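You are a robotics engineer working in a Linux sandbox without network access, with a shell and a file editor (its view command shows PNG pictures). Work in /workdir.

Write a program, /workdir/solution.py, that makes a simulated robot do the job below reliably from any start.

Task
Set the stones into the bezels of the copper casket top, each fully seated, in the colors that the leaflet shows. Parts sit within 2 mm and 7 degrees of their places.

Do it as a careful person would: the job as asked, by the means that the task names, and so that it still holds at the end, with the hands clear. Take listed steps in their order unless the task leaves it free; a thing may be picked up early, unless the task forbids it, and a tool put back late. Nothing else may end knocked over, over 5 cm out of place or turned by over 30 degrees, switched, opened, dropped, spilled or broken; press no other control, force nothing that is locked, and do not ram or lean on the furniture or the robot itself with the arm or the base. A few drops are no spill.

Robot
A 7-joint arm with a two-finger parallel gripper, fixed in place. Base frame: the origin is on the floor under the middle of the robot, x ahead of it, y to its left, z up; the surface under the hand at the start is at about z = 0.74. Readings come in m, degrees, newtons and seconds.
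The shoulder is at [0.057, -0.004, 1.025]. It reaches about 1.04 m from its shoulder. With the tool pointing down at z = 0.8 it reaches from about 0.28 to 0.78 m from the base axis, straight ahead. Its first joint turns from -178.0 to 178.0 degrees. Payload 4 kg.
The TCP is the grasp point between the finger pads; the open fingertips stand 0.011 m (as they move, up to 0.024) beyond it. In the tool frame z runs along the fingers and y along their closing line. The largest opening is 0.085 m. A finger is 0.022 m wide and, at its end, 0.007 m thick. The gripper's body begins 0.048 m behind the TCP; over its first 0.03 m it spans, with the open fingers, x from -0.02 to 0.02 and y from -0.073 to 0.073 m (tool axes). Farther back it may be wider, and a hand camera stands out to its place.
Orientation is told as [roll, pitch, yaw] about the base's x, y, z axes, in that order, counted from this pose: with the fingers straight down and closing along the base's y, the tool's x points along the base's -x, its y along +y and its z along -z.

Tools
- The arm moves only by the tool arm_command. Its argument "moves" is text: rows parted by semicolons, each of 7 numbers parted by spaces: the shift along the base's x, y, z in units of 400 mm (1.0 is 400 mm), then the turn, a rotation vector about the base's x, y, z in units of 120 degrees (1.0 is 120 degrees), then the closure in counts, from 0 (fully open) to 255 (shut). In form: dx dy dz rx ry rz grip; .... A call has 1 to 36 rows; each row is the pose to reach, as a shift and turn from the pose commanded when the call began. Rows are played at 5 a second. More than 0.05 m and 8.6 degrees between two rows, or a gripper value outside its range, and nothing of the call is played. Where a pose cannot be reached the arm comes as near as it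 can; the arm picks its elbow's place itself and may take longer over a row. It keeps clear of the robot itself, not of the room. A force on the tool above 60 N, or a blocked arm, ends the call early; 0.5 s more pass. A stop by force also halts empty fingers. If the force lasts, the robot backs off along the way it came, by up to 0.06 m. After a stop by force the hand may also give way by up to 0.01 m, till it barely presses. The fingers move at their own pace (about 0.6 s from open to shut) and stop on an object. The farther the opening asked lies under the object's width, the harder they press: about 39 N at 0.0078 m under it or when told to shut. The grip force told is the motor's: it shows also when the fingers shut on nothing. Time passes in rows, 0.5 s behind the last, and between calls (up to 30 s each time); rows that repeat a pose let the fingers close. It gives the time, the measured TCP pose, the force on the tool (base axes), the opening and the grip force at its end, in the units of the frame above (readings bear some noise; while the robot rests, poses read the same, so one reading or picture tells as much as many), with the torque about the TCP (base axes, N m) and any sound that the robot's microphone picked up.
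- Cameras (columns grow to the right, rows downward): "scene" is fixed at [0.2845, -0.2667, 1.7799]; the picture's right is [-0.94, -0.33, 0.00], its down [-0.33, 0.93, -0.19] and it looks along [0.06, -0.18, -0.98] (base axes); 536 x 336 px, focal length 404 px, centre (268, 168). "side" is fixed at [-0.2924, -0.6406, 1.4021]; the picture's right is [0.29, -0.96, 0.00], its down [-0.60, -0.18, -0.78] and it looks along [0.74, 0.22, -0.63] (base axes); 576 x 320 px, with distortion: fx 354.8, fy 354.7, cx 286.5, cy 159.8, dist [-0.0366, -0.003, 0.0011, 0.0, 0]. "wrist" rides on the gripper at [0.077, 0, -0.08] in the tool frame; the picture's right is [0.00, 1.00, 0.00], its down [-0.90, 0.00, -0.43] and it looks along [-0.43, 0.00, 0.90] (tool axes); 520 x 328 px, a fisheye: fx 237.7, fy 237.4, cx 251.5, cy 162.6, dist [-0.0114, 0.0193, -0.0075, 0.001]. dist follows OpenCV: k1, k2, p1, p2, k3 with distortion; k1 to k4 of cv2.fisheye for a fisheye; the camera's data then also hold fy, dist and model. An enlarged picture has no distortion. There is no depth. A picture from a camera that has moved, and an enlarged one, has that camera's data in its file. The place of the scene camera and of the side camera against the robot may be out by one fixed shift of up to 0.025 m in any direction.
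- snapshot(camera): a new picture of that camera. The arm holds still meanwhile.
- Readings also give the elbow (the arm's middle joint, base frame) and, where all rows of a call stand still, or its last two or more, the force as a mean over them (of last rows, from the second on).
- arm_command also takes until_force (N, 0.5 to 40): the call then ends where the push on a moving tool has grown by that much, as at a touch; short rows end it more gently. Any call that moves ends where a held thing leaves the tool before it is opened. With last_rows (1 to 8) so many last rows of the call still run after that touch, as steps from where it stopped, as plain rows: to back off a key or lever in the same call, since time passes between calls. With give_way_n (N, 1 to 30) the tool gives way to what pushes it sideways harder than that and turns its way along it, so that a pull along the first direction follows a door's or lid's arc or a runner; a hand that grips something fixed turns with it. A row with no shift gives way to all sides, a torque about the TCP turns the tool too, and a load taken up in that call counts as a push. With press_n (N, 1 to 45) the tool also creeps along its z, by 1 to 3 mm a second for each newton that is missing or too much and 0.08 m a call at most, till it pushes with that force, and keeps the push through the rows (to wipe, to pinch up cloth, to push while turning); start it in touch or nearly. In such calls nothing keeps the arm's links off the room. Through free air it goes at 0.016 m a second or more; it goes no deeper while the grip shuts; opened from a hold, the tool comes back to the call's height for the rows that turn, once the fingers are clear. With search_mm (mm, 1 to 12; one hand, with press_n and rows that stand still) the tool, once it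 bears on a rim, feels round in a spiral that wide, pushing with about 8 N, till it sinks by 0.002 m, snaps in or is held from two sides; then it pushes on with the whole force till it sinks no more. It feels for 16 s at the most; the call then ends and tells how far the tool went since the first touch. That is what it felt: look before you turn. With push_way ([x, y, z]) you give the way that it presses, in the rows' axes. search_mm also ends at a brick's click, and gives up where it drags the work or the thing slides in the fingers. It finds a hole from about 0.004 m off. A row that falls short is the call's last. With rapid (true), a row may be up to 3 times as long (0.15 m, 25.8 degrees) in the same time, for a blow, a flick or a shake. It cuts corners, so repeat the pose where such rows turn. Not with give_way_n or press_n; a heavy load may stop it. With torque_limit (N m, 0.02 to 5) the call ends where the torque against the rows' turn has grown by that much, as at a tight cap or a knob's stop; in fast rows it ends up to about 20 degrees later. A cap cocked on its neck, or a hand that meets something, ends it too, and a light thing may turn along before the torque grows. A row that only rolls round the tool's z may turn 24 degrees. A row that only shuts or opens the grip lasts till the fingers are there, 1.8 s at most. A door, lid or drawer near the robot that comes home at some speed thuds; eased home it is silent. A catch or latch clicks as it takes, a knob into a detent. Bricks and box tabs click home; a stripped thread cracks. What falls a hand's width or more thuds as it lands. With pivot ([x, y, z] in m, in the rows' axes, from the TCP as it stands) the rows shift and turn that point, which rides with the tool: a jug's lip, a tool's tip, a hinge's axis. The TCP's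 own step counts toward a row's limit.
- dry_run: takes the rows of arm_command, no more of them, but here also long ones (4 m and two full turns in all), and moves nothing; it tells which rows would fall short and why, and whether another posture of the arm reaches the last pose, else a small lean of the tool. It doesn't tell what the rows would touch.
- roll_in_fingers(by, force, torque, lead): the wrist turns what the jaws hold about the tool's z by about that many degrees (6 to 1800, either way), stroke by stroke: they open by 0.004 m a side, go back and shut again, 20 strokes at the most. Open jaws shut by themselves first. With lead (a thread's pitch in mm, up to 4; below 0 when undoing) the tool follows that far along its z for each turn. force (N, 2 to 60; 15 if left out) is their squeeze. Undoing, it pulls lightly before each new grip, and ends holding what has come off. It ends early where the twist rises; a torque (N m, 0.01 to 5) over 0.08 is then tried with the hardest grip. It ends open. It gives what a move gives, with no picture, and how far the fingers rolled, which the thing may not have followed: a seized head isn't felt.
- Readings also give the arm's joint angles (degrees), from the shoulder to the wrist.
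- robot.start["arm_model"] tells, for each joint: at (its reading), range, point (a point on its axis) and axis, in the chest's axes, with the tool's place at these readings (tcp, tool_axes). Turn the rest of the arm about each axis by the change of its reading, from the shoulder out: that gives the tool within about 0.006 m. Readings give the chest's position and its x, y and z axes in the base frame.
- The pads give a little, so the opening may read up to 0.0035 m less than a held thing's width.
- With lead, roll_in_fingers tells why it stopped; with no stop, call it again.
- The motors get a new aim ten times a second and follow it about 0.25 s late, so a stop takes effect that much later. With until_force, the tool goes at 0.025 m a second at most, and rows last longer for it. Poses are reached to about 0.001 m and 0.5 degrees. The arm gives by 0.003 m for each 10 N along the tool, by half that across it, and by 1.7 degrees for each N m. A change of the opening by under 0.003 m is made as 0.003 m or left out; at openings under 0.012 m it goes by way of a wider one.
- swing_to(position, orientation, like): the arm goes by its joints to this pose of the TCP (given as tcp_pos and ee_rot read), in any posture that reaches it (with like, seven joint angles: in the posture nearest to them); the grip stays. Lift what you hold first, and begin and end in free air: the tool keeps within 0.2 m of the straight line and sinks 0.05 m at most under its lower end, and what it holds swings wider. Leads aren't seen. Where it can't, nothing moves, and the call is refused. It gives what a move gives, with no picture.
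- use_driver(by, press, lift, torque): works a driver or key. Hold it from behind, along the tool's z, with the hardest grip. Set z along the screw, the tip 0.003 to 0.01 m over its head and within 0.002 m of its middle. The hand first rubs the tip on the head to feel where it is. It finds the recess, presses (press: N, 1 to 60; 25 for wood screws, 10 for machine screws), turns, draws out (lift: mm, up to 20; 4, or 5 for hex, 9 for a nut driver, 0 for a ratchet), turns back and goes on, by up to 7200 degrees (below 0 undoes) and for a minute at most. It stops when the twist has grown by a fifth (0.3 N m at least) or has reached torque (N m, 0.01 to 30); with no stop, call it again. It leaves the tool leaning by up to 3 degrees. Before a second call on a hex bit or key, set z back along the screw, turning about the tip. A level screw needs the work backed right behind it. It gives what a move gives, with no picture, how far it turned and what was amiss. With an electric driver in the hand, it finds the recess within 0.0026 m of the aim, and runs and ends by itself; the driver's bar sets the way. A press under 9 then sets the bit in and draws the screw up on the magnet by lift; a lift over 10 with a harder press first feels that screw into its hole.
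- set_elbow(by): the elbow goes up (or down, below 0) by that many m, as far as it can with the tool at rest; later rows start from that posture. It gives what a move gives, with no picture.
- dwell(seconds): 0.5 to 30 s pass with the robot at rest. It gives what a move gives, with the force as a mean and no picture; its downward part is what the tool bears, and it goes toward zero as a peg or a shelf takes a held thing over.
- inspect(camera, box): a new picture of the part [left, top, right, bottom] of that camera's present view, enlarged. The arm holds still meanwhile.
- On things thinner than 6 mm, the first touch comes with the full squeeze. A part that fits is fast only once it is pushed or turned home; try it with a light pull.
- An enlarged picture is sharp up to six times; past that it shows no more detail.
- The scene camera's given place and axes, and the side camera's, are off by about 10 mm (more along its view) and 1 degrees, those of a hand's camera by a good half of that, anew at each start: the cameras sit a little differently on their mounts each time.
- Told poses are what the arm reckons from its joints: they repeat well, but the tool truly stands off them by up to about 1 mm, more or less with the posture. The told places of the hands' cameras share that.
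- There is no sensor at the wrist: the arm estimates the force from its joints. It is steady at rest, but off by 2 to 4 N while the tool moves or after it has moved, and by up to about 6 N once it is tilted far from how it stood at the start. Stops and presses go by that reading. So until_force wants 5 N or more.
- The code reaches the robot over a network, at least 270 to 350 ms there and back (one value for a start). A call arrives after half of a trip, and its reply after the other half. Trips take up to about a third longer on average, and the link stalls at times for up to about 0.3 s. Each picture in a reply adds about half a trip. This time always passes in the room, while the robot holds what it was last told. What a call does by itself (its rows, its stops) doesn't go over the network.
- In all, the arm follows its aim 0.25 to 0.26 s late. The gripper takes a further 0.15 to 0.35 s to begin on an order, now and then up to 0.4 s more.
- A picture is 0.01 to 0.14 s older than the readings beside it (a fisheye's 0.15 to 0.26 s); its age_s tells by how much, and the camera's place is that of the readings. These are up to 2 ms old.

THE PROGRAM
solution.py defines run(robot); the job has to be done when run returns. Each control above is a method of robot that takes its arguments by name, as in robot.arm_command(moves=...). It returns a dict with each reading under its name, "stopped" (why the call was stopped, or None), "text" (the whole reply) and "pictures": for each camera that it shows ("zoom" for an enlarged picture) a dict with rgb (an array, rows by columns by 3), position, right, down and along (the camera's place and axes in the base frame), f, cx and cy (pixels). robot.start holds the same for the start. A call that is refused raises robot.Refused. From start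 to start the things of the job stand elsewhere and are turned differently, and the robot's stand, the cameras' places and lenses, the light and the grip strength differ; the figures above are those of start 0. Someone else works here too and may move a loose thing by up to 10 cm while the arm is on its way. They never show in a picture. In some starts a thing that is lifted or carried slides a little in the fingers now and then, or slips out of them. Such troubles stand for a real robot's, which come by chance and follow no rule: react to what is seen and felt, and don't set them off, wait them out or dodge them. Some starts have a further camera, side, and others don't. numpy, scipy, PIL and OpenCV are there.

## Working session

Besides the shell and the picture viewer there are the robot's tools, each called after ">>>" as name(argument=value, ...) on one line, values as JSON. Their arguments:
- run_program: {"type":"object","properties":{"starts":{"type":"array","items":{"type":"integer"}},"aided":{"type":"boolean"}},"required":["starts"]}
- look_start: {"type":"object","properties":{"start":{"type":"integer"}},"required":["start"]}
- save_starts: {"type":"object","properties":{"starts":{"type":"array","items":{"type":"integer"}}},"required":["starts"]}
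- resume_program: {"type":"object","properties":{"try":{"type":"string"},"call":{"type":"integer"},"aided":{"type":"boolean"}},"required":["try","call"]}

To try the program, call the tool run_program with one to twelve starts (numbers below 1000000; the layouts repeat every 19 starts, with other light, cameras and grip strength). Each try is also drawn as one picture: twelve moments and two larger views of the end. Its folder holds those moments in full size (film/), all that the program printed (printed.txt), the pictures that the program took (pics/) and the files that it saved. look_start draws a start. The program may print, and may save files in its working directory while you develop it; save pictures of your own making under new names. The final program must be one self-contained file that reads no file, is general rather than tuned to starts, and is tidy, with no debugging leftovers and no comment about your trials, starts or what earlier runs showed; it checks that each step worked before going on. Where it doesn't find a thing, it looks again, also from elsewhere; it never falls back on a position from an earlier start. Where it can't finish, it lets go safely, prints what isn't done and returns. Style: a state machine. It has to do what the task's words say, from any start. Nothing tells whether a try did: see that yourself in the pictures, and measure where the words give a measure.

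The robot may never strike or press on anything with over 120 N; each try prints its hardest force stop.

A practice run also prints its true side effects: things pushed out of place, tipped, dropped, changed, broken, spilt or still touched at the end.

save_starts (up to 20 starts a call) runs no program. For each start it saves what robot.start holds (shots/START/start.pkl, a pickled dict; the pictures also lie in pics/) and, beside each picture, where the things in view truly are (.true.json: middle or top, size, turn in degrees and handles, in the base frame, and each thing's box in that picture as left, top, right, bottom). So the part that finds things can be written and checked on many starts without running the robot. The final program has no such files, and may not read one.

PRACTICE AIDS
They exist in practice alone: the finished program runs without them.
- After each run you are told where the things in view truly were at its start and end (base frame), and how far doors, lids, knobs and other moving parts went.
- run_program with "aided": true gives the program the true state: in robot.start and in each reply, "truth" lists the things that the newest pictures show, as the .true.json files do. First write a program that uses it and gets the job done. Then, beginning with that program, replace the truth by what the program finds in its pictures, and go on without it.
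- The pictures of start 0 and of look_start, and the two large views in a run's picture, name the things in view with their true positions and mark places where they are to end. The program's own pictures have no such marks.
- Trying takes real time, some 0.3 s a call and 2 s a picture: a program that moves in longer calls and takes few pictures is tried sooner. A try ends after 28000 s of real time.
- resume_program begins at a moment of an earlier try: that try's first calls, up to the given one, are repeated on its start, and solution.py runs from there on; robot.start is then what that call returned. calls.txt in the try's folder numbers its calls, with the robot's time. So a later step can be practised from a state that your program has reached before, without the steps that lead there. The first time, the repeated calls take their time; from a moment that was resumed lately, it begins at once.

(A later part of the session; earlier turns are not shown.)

```bash
cd /workdir; ls; ls runs; wc -l src/*.py; wc -l runs/008_*/log.txt; du -sh runs/*
```

```text
__pycache__
build.sh
col1.py
col2.py
expbase.py
explore1.py
explore2.py
explore3.py
explore4.py
fit1.pkl
fit1.py
fit2.py
fit3.py
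fit4.py
fit5.py
h_leaf.pkl
h_round.pkl
h_square.pkl
h_tear.pkl
lib0.py
montage.py
pics
runs
shots
solution.py
src
start0
t1.py
t2.py
t_vis.py
tl.py
v
002_start3
003_start3
004_start1
006_start1
007_start0
007_start13
007_start16
007_start4
008_start13
008_start7
   74 src/dev.py
  232 src/p1_basics.py
  387 src/p2_vision.py
  242 src/p3_arm.py
  231 src/p4_scene.py
  270 src/p5_plan.py
  448 src/p6_job.py
 1884 total
  647 runs/008_start13/log.txt
  662 runs/008_start7/log.txt
 1309 total
820K	runs/002_start3
18M	runs/003_start3
69M	runs/004_start1
29M	runs/006_start1
24M	runs/007_start0
24M	runs/007_start13
24M	runs/007_start16
25M	runs/007_start4
605M	runs/008_start13
605M	runs/008_start7
```

```bash
cd /workdir; cat src/p1_basics.py src/p2_vision.py
```

```text
"""Sets the cabochons into the bezels of the casket top, in the colours that the leaflet shows.

Lengths are metres and angles degrees unless a name or a comment says otherwise.
"""
from dataclasses import dataclass, replace
from functools import cached_property, lru_cache
from itertools import chain, combinations, product

import cv2
import numpy as np
from scipy.optimize import least_squares
from scipy.spatial.transform import Rotation

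MM = 0.001
UP = np.array([0.0, 0.0, 1.0])


# ---------------------------------------------------------------- geometry

def unit(v):
    return v / np.maximum(np.linalg.norm(v, axis=-1, keepdims=True), 1e-12)


def wrap(angle):
    return (angle + 180.0) % 360.0 - 180.0


def heading(v):
    return np.degrees(np.arctan2(v[..., 1], v[..., 0]))


def level(angle):
    """The level unit vector(s) of a heading."""
    a = np.radians(angle)
    return np.stack([np.cos(a), np.sin(a), np.zeros_like(a)], axis=-1)


def angle_between(a, b):
    return np.degrees(np.arccos(np.clip((unit(a) * unit(b)).sum(-1), -1.0, 1.0)))


def angle_about(a, b, axis):
    """The signed angle from a to b, both at right angles to the axis."""
    return np.degrees(np.arctan2((np.cross(a, b) * axis).sum(-1), (a * b).sum(-1)))


def turn(vector):
    return Rotation.from_rotvec(vector, degrees=True).as_matrix()


def turn_vector(matrix):
    return Rotation.from_matrix(matrix).as_rotvec(degrees=True)


def yaw(angle):
    return turn(np.multiply.outer(angle, UP))


def swing(a, b):
    """The rotation vector of the shortest turn that takes direction a to direction b."""
    axis = np.cross(a, b)
    axis = axis + 1e-9 * np.cross(a, [0.6, 0.8, 0.0])
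    return unit(axis) * angle_between(a, b)[..., None]


@dataclass(eq=False)
class Pose:
    """A frame, or a stack of frames: axes as the columns of R, origin p."""
    R: np.ndarray
    p: np.ndarray

    def __matmul__(self, other):
        return Pose(self.R @ other.R, (self.R @ other.p[..., None])[..., 0] + self.p)

    def __getitem__(self, index):
        return Pose(self.R[index], self.p[index])

    @staticmethod
    def stack(poses):
        return Pose(np.array([q.R for q in poses]), np.array([q.p for q in poses]))

    def inverse(self):
        back = np.swapaxes(self.R, -1, -2)
        return Pose(back, -(back @ self.p[..., None])[..., 0])

    def place(self, points):
        return points @ np.swapaxes(self.R, -1, -2) + self.p[..., None, :]

    def local(self, points):
        return (points - self.p) @ self.R

    def point(self, point):
        return self.R @ point + self.p

    def shifted(self, by):
        return Pose(self.R, self.p + by)

    def raised(self, by):
        return self.shifted(np.multiply.outer(by, UP))

    def backed(self, by):
        return self.shifted(-by * self.R[..., 2])


def flat_pose(x, y, z, angle):
    return Pose(yaw(angle), np.array([x, y, z]))


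def rectangle(half_x, half_y):
    return np.array([[half_x, half_y, 0], [-half_x, half_y, 0], [-half_x, -half_y, 0], [half_x, -half_y, 0]])


def prism(outline, low, high):
    return np.vstack([outline * [1, 1, 0] + UP * z for z in (low, high)])


ORIGIN = flat_pose(0.0, 0.0, 0.0, 0.0)


# ---------------------------------------------------------------- the parts

STONE_HEIGHT = 17.0 * MM
WALL_HEIGHT = 12.2 * MM
CHAMFER = 1.2 * MM
RIM_WIDTH = 3.1 * MM
BEZEL_DEPTH = 4.7 * MM
RIM_HEIGHT = 25.8 * MM
CASKET_OUTLINE = rectangle(0.130, 0.096)
CLASP_OUTLINE = rectangle(0.02, 0.01) - [0, 0.094, 0]
BOARD_SIDE = 0.2125
BOARD_HEIGHT = 9.0 * MM
LEAFLET_HEIGHT = 0.275
LEAFLET_LEAN = 25.0


class Shape:
    """A cabochon: an upright wall under a dome. Its origin is the middle of its flat base."""

    def __init__(self, name, arcs, turns, flanks):
        """arcs: (x, y, radius in mm, last heading) of one half of the outline; turns: the
        turns that leave it alike; flanks: the headings of the sides that it can lie on."""
        self.name, self.turns, self.flanks = name, np.array(turns, float), level(np.array(flanks, float))
        points, normals, first = [], [], 0.0
        for x, y, radius, last in arcs:
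            ways = level(np.linspace(first, last, int((last - first) / 9) + 2))
            points.append((np.array([x, y, 0.0]) + radius * ways) * MM)
            normals.append(ways)
            first = last
        self.outline, self.normals = (np.vstack([half, half[::-1] * [1, -1, 1]])
                                      for half in (np.vstack(points), np.vstack(normals)))
        self.half = self.outline.max(0)[:2]
        self.vertices = self._rings(self.outline, self.normals, 2)
        self.skin = np.vstack([self._rings(*self.evenly(96), 9)] + [k * self.evenly(96)[0] for k in (0.3, 0.6)])
        self.middle = UP * STONE_HEIGHT / 2

    @staticmethod
    def _rings(outline, normals, wall_rings):
        rings = [outline - CHAMFER * normals]
        rings += [outline + UP * z for z in np.linspace(CHAMFER, WALL_HEIGHT, wall_rings)]
        rings += [outline * np.cos(a) + UP * (WALL_HEIGHT + (STONE_HEIGHT - WALL_HEIGHT) * np.sin(a))
                  for a in np.radians([20, 38, 55, 76])]
        return np.vstack(rings)

    def evenly(self, count):
        """Evenly spaced points of the outline, with their normals."""
        run = np.r_[0, np.cumsum(np.linalg.norm(np.diff(self.outline, axis=0), axis=1))]
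        at = np.linspace(0, run[-1], count, endpoint=False)
        points, normals = (np.stack([np.interp(at, run, c) for c in rows.T], axis=1)
                           for rows in (self.outline, self.normals))
        return points, unit(normals)

    @cached_property
    def _support_table(self):
        rise = np.radians(np.arange(-90, 91, 2))[:, None, None]
        ways = np.cos(rise) * level(np.arange(-180.0, 181.0, 2)) + np.sin(rise) * UP
        return np.array([(row @ self.vertices.T).max(1) for row in ways])

    def support(self, ways):
        """About how far the stone stands out from its origin along each of these directions."""
        row = np.rint(np.degrees(np.arcsin(np.clip(ways[..., 2], -1, 1))) / 2).astype(int) + 45
        return self._support_table[row, np.rint(heading(ways) / 2).astype(int) + 90]

    def mismatch(self, a, b):
        """The angle between two orientations, not counting turns that leave the stone alike."""
        if self is ROUND:
            return angle_between(a[..., 2], b[..., 2])
        traces = [(a * (b @ yaw(t))).sum((-1, -2)) for t in self.turns]
        return np.degrees(np.arccos(np.clip((np.max(traces, axis=0) - 1) / 2, -1, 1)))


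ROUND = Shape("round", [(0, 0, 12, 180)], range(0, 360, 15), range(0, 360, 15))
TEARDROP = Shape("teardrop", [(7, 0, 10, 90), (7, -27.1, 37.1, 128.4), (-14.5, 0, 2.5, 180)], [0], [108, -108])
LEAF = Shape("leaf", [(17.5, 0, 2.5, 49.2), (0, -20.3, 29.3, 130.8), (-17.5, 0, 2.5, 180)], [0, 180], [90, -90])
SQUARE = Shape("square", [(6.5, 6.5, 2.5, 90), (-6.5, 6.5, 2.5, 180)], [0, 90, 180, 270], [0, 90, 180, 270])
ASSEMBLY_ORDER = [ROUND, TEARDROP, LEAF, SQUARE]


@dataclass(eq=False)
class Bezel:
    """A place of the casket top. The casket's frame lies in the middle of the rims' top faces."""
    shape: Shape
    pose: Pose
    colour: str = ""
    filled: bool = False

    @cached_property
    def rim(self):
        points, normals = self.shape.evenly(48)
        return self.pose.place(points + RIM_WIDTH * normals), normals @ self.pose.R.T

    @cached_property
    def centroid(self):
        return np.append(centroid(self.rim[0][:, :2] / MM) * MM, 0.0)

    @property
    def seat(self):
        return self.pose.raised(-BEZEL_DEPTH)


def centroid(polygon):
    m = cv2.moments(np.float32(polygon))
    return np.array([m["m10"], m["m01"]]) / m["m00"] if m["m00"] else np.mean(polygon, axis=0)


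def casket_bezels():
    corners = [(1, 1), (-1, 1), (1, -1), (-1, -1)]
    return ([Bezel(ROUND, ORIGIN)]
            + [Bezel(TEARDROP, Pose(yaw(a), 0.0441 * level(a))) for a in 90.0 + 72 * np.arange(5)]
            + [Bezel(LEAF, flat_pose(0.09315 * i, 0.02405 * j, 0, 24.5 * i * j)) for i, j in corners]
            + [Bezel(SQUARE, flat_pose(0.0981 * i, 0.0661 * j, 0, 0)) for i, j in corners])


# ---------------------------------------------------------------- pictures

# A pixel has a colour where a*u + b*v + c > 0 for all its rows; u = log(R/G), v = log(B/G).
COLOURS = {
    "yellow": [(0, -1, -0.62), (-1, -1, -0.27), (1, -1, -0.62)],
    "purple": [(0.4, 1, -0.22), (1, -0.15, 0), (-0.3, 1, 0)],
    "green": [(-0.8, -0.5, -0.40), (-1, 0.1, 0)],
    "blue": [(-0.3, 1, -0.20), (-1, 0.25, 0.05)],
    "red": [(1, 0.8, -0.45), (0.35, -1, 0)],
}
COPPER = [(1, -1, -0.62), (-0.3, -1, -0.05), (1, 0.5, -0.1)]
TABLE = [(-1, 0, -0.03), (0, -1, -0.02), (1, 0, 0.4), (0, 1, 0.55)]
BOARD = [(1, 0, 0.0), (-1, 0, 0.42), (0, -1, -0.07), (0, 1, 0.8)]
PAPER = [(1, 0, 0.05), (-1, 0, 0.16), (0, 1, 0.19), (0, -1, 0.09)]


class View:
    """A picture with its camera. mount corrects the told place of the camera."""

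    def __init__(self, picture, mount=None):
        self.rgb, self.f = picture["rgb"], picture["f"]
        self.centre = np.array([picture["cx"], picture["cy"]]) - 0.5
        axes = np.array([picture["right"], picture["down"], picture["along"]], float).T
        self.told = Pose(Rotation.from_matrix(axes).as_matrix(), np.array(picture["position"], float))
        self.pose = self.told if mount is None else self.told @ mount
        self.size = np.array(self.rgb.shape[1::-1])
        self.hand = np.zeros(self.rgb.shape[:2], bool)

    @cached_property
    def smooth(self):
        return cv2.GaussianBlur(self.rgb.astype(np.float32), (0, 0), 0.7)

    @cached_property
    def chroma(self):
        logs = np.log(self.smooth + 8)
        return logs[..., 0] - logs[..., 1], logs[..., 2] - logs[..., 1]

    def score(self, rows):
        u, v = self.chroma
        return np.min([a * u + b * v + c for a, b, c in rows], axis=0).astype(np.float32)

    def project(self, points):
        q = self.pose.local(points)
        return q[..., :2] / np.maximum(q[..., 2:], 1e-3) * self.f + self.centre

    def rays(self, pixels):
        flat = (pixels - self.centre) / self.f
        return np.concatenate([flat, np.ones_like(flat[..., :1])], axis=-1) @ self.pose.R.T

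    def hit(self, pixels, z):
        """Where the pixels' rays meet the level plane z."""
        rays = self.rays(pixels)
        return self.pose.p + rays * (z - self.pose.p[2]) / np.minimum(rays[..., 2:], -1e-3)

    def inside(self, pixels, border=0):
        return ((pixels >= border) & (pixels <= self.size - 1 - border)).all(-1)

    def pixel_size(self, point):
        return max(self.pose.local(point)[2], 0.01) / self.f

    def cover(self, solids, grow=0):
        """A mask of the pixels that these convex solids (point sets) cover."""
        mask = np.zeros(self.rgb.shape[:2], np.uint8)
        for points in solids:
            points = points[self.pose.local(points)[:, 2] > 0.02]
            if len(points) > 2:
                hull = cv2.convexHull(np.rint(self.project(points)).astype(np.int32))
                cv2.fillConvexPoly(mask, hull, 1)
        return widened(mask, grow)


def disc(radius):
    side = 2 * int(np.ceil(radius)) + 1
    return cv2.getStructuringElement(cv2.MORPH_ELLIPSE, (side, side))


def opened(mask, radius):
    return cv2.morphologyEx(np.uint8(mask), cv2.MORPH_OPEN, disc(radius))


def widened(mask, radius):
    return cv2.dilate(np.uint8(mask), disc(radius)) > 0


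def sample(image, pixels):
    grid = np.float32(pixels).reshape(-1, pixels.shape[-2], 2)
    values = cv2.remap(image, grid, None, cv2.INTER_LINEAR, borderMode=cv2.BORDER_REPLICATE)
    return values.reshape(pixels.shape[:-1] + image.shape[2:])


def regions(mask, least):
    """The outer contours of a mask's regions of at least that many pixels."""
    contours, _ = cv2.findContours(np.uint8(mask), cv2.RETR_EXTERNAL, cv2.CHAIN_APPROX_NONE)
    return [c[:, 0] for c in contours if cv2.contourArea(c) >= least]


def hull_of(points):
    return cv2.convexHull(np.float32(points))[:, 0].astype(float)


def area_of(polygon):
    return cv2.contourArea(np.float32(polygon))


# ---------------------------------------------------------------- the casket

def copper_plates(view, least=40):
    """Each copper region of a picture, as its hull and the hulls of its holes."""
    zoom = 2
    score = cv2.resize(view.score(COPPER), None, fx=zoom, fy=zoom, interpolation=cv2.INTER_LINEAR)
    contours, tree = cv2.findContours(np.uint8(score > 0), cv2.RETR_CCOMP, cv2.CHAIN_APPROX_NONE)
    plates = {}
    for contour, (_, _, _, parent) in zip(contours, tree[0] if contours else []):
        if parent >= 0 and cv2.contourArea(contour) > least * zoom ** 2:
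            plates.setdefault(parent, []).append(contour)

    def outline(contour):
        return (hull_of(contour[:, 0]) + 0.5) / zoom - 0.5

    return [(outline(contours[k]), [outline(h) for h in holes]) for k, holes in plates.items()]


def align(model, seen):
    """The level pose that lays the model's points best on the seen ones."""
    a, b = model - model.mean(0), seen - seen.mean(0)
    R = yaw(np.degrees(np.arctan2(np.cross(a, b)[:, 2].sum(), (a * b)[:, :2].sum())))
    return Pose(R, seen.mean(0) - R @ model.mean(0))


def match_casket(view, bezels, z):
    """The casket's rough pose from the holes in the copper, with (bezel, hole) pairs; or None."""
    holes = [h for _, found in copper_plates(view) for h in found]
    prints = [view.hit(h, z)[:, :2] / MM for h in holes]
    keep = [k for k, p in enumerate(prints) if 350 < area_of(p) < 1500]
    if len(keep) < 7:
        return None
    seen = np.array([[*centroid(prints[k]) * MM, z] for k in keep])
    model = np.array([b.centroid for b in bezels])

    def misses(pose):
        return np.linalg.norm(pose.place(model)[..., None, :] - seen, axis=-1)

    angles = np.repeat(np.arange(0.0, 360.0, 3.0), 3 * len(seen))
    anchors = np.tile(np.repeat(model[:3], len(seen), axis=0), (120, 1))
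    trials = Pose(yaw(angles), np.tile(seen, (360, 1))) @ Pose(np.eye(3), -anchors)
    pose = trials[np.minimum(misses(trials).min(-1), 0.012).sum(-1).argmin()]
    for _ in range(3):
        miss = misses(pose)
        near = np.flatnonzero(miss.min(1) < 0.009)
        if len(near) < 7 or (near < 6).sum() < 4:
            return None
        pose = align(model[near], seen[miss[near].argmin(1)])
    return pose, [(bezels[k], holes[keep[miss[k].argmin()]]) for k in near]


def calibrate(sightings, casket, height_doubt):
    """The hand camera's mount, the casket's pose and the misfit, from (view, matches) of several sides."""
    def unpack(x):
        return Pose(turn(x[3:6]), x[:3] * MM), flat_pose(*(casket.p + x[6:9] * MM), heading(casket.R[:, 0]) + x[9])

    def residuals(x):
        mount, pose = unpack(x)
        out = [x[:3] / 8, x[3:6] / 0.5, x[8:9] * MM / height_doubt]
        for view, matches in sightings:
            view.pose = view.told @ mount
            for bezel, hole in matches:
                rim = pose.local(view.hit(hole, pose.p[2]))[:, :2] / MM
                out.append(polygon_middle(rim) - bezel.centroid[:2] / MM)
        return np.concatenate(out)

    fit = least_squares(residuals, np.zeros(10), loss="soft_l1")
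    return *unpack(fit.x), np.median(np.abs(fit.fun[7:])) * MM


def polygon_middle(polygon):
    following = np.roll(polygon, -1, axis=0)
    areas = polygon[:, 0] * following[:, 1] - polygon[:, 1] * following[:, 0]
    return ((polygon + following) * areas[:, None]).sum(0) / (3 * areas.sum())


def track_casket(view, bezels, casket, hidden, reach=3 * MM):
    """Fits the casket's pose to the outer edges of its rims; None if too few of them fit."""
    points, normals = (np.vstack(rows) for rows in zip(*(b.rim for b in bezels)))
    u, v = view.chroma
    warmth, hidden, pose = u - v, np.float32(hidden), casket
    for span in (reach, 1.5 * MM, 1.2 * MM):
        steps = np.linspace(-span - MM, span + MM, 41)
        pixels = view.project(pose.place(points[:, None] + normals[:, None] * steps[:, None]))
        profile = sample(warmth, pixels)
        rise = np.gradient(profile, axis=1)
        width = int(np.ceil(0.8 * MM / (steps[1] - steps[0])))
        inner, outer = np.roll(profile, width, axis=1), np.roll(profile, -width, axis=1)
        usable = (np.abs(inner) < 0.5) & (outer > 0.65) & (outer - inner > 0.4) & (np.abs(steps) <= span)
        usable &= view.inside(pixels, 4) & (sample(hidden, pixels) == 0)
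        found = np.flatnonzero(usable.any(1))
        if len(found) < 30:
            return None
        peak = np.where(usable, rise, -1).argmax(1)[found]
        window = np.clip(peak[:, None] + np.arange(-width, width + 1), 0, len(steps) - 1)
        weights = np.maximum(rise[found[:, None], window], 1e-6) ** 2
        edges = (pixels[found[:, None], window] * weights[..., None]).sum(1) / weights.sum(1)[:, None]
        pivot = view.hit(edges, casket.p[2]).mean(0)

        def moved(x):
            R = yaw(x[3])
            return Pose(R, pivot - R @ pivot + x[:3] * MM) @ casket

        def residuals(x):
            trial = moved(x)
            off = ((trial.local(view.hit(edges, trial.p[2])) - points[found]) * normals[found]).sum(1)
            return np.r_[(off / MM - x[4]) / 0.15, np.full(8, x[2] / 0.7), x[3] / 1.0, x[4] / 0.1]

        fit = least_squares(residuals, np.zeros(5), loss="cauchy" if span < reach else "soft_l1")
        pose = moved(fit.x)
    good = np.abs(fit.fun[:len(found)]) < 3
    ways = normals[found[good]][:, :2]
    if good.mean() < 0.6 or np.linalg.eigvalsh(ways.T @ ways)[0] < 8:
        return None
    return pose


# ---------------------------------------------------------------- the leaflet

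def read_panel(view, plate, bezels):
    """The bezels' colours if this copper region is a drawing of the finished top, else None."""
    within = cv2.fillConvexPoly(np.zeros(view.rgb.shape[:2], np.uint8), np.int32(plate), 1) > 0
    spots = [(colour, contour) for colour, rows in COLOURS.items()
             for contour in regions(opened(within & (view.score(rows) > 0), 1), area_of(plate) / 500)]
    if not len(bezels) <= len(spots) <= len(bezels) + 4:
        return None
    seen = np.float32([centroid(contour) for _, contour in spots])
    sizes = np.array([area_of(contour) for _, contour in spots])
    model = np.float32([b.centroid[:2] for b in bezels])

    def corners(points):
        return np.float32(max(combinations(hull_of(points), 4), key=area_of))

    # A picture's rows run downward, so its corners come in the opposite order.
    for steps in range(4):
        unwarp = cv2.getPerspectiveTransform(np.roll(corners(seen)[::-1], steps, axis=0), corners(model))
        miss = np.linalg.norm(model[:, None] - cv2.perspectiveTransform(seen[None], unwarp)[0], axis=-1)
        if miss.min(1).max() < 0.009:
            return [spots[k][0] for k in (sizes * (miss < 0.009)).argmax(1)]
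    return None


def leaflet_foot(view, panel, table, casket):
    """The two ends of the edge that the sheet around a panel stands on, left first; or None."""
    for contour in regions(opened((view.score(PAPER) > 0) & ~view.hand, 1), 2000):
        sheet = cv2.convexHull(contour)
        if cv2.pointPolygonTest(sheet, tuple(view.project(panel)), False) < 0:
            continue
        corners = cv2.approxPolyDP(sheet, 6, True)[:, 0].astype(float)
        for ends in np.stack([corners, np.roll(corners, 1, axis=0)], axis=1):
            left, right = view.hit(ends, table)
            facing = angle_between(np.cross(UP, right - left), ((left + right) / 2 - casket) * [1, 1, 0])
            if facing < 45 and 0.25 < np.linalg.norm(right - left) < 0.6 and view.inside(ends, 3).all():
                return np.array([left, right])
    return None


# ---------------------------------------------------------------- a stone's pose

@dataclass(eq=False)
class Silhouette:
    """Planes through a camera that touch a stone: normals @ x <= offsets for all of the stone."""
    normals: np.ndarray
    offsets: np.ndarray
    camera: Pose

    @cached_property
    def sight(self):
        return -unit(self.normals.sum(0))

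    def excess(self, points):
        """How far each of the planes stands off a set of points."""
        return self.offsets - (self.normals @ points.T).max(1)


def silhouette(view, colour, near, within, hidden=False):
    """The silhouette of the stone of that colour that shows nearest to a point; or None."""
    pixel = view.pixel_size(near)
    score = view.score(COLOURS[colour])
    solid = opened((score > 0) & ~np.bool_(hidden), 0.6 * MM / pixel)
    hulls = [hull_of(c) for c in regions(solid, 110 * (MM / pixel) ** 2)]
    away = [np.linalg.norm(centroid(h) - view.project(near)) * pixel for h in hulls]
    if not hulls or min(away) > within:
        return None
    hull = hulls[int(np.argmin(away))]
    if not view.inside(hull, 2).all():
        return None
    core = cv2.fillConvexPoly(np.zeros_like(solid), np.int32(hull), 1)
    apart = cv2.distanceTransform(1 - core, cv2.DIST_L2, 3) * pixel
    if colour == "green":
        lead = view.score(COLOURS[colour][:1])
        lowered = np.clip(np.percentile(lead[(apart > 2 * MM) & (apart < 4 * MM)], 98) + 0.13, -0.2, 0)
        score = np.minimum(lead - lowered, view.score(COLOURS[colour][1:]) + 0.1)
    score = np.where(apart < 2 * MM, score, -1).astype(np.float32)
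    left, top, width, height = cv2.boundingRect(np.uint8(apart < 2.5 * MM))
    zoom = 3
    fine = cv2.resize(score[top:top + height, left:left + width], None, fx=zoom, fy=zoom)
    fine = opened(fine > 0, 0.4 * MM / pixel * zoom)
    edge = (max(regions(fine, 0), key=area_of) + 0.5) / zoom - 0.5 + [left, top]
    ways = level(np.arange(0.0, 360.0, 6.0))[:, :2]
    extent = ((edge - view.centre) / view.f @ ways.T).max(0)
    normals = unit(np.c_[ways, -extent]) @ view.pose.R.T
    return Silhouette(normals, normals @ view.pose.p, view.pose)


@dataclass(eq=False)
class Fit:
    pose: Pose
    cost: float


@dataclass(eq=False)
class Belief:
    pose: Pose
    firmness: np.ndarray


class StoneFitter:
    """Finds the pose at which a shape touches the planes of some silhouettes."""
    NOISE = 0.15 * MM

    def __init__(self, shape, silhouettes):
        self.shape = shape
        self.normals = np.vstack([s.normals for s in silhouettes])
        self.offsets = np.concatenate([s.offsets for s in silhouettes])
        # Each picture may be shifted a little against the others, and its edges a little wide.
        slack, row = np.zeros((len(self.normals), 3 * len(silhouettes))), 0
        for k, s in enumerate(silhouettes):
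            across = np.linalg.svd(s.sight[None])[2][1:].T
            rows = slice(row, row + len(s.normals))
            slack[rows, 3 * k:3 * k + 3] = np.c_[s.normals @ across * 0.25 * MM, np.full(len(s.normals), 0.04 * MM)]
            row = rows.stop
        self.linear = np.c_[self.normals * MM, slack] / self.NOISE
        self.prior = np.diag(np.r_[np.full(3, 1e-6), np.ones(slack.shape[1])])
        self.solver = np.linalg.solve(self.linear.T @ self.linear + self.prior, self.linear.T)

    def search(self, keep=10):
        """The best fits over all orientations, best first."""
        k = np.arange(320)
        rise = 1 - (2 * k + 1) / len(k)
        ups = np.vstack([UP, np.sqrt(1 - rise ** 2)[:, None] * level(137.508 * k) + rise[:, None] * UP])
        spins = np.arange(0.0, 360.0 / len(self.shape.turns), 15.0 if self.shape is ROUND else 10.0)
        trials = (turn(swing(UP, ups))[:, None] @ yaw(spins)).reshape(-1, 3, 3)
        gaps = (self.offsets - self.shape.support(self.normals @ trials)) / self.NOISE
        left = gaps - gaps @ self.solver.T @ self.linear.T
        cost = np.minimum(np.abs(left), 8).mean(1)
        fits = []
        for _ in range(keep):
            R = trials[cost.argmin()]
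            fits.append(self.refine(R))
            cost[self.shape.mismatch(trials, R) < 28] = np.inf
        return sorted(fits, key=lambda fit: fit.cost)

    def refine(self, R, belief=None):
        """The best fit near an orientation, drawn toward a belief if there is one."""
        x = self.solver @ ((self.offsets - self.shape.support(self.normals @ R)) / self.NOISE)
        count = len(x)
        pulled = np.r_[0:3, count:count + 3]
        for softness in np.geomspace(4, 1, 12):
            corners = self.shape.vertices @ R.T
            touching = corners[(self.normals @ corners.T).argmax(1)]
            left = (self.offsets - (self.normals * touching).sum(1)) / self.NOISE - self.linear @ x
            # Faces seen at a grazing angle mirror their surroundings, so a silhouette may fall short.
            scale = np.where(left < 0, 1.0, 1.5) * softness
            weights = 1 / (1 + (left / scale) ** 2)
            J = np.c_[self.linear, np.radians(np.cross(touching, self.normals)) / self.NOISE]
            A, b = (J.T * weights) @ J, (J.T * weights) @ left
            A[:count, :count] += self.prior
            b[:count] -= self.prior @ x
            A[count:, count:] += 0.02 * np.eye(3)
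            if belief is not None:
                A[np.ix_(pulled, pulled)] += belief.firmness
                b[pulled] += belief.firmness @ np.r_[belief.pose.p / MM - x[:3], turn_vector(belief.pose.R @ R.T)]
            step = np.linalg.solve(A, b)
            x, R = x + step[:count], turn(step[count:]) @ R
        cost = (scale ** 2 * np.log1p((left / scale) ** 2)).sum() + x[3:] @ x[3:]
        return Fit(Pose(R, x[:3] * MM), cost / len(left))

    def adjust(self, pose, shift_doubt, turn_doubt, axes=ORIGIN.R):
        """The best fit near a pose that is known to so many mm along and degrees about these axes."""
        weights = np.kron(np.eye(2), axes) / np.r_[shift_doubt, turn_doubt]
        return self.refine(pose.R, Belief(pose, weights @ weights.T))
```

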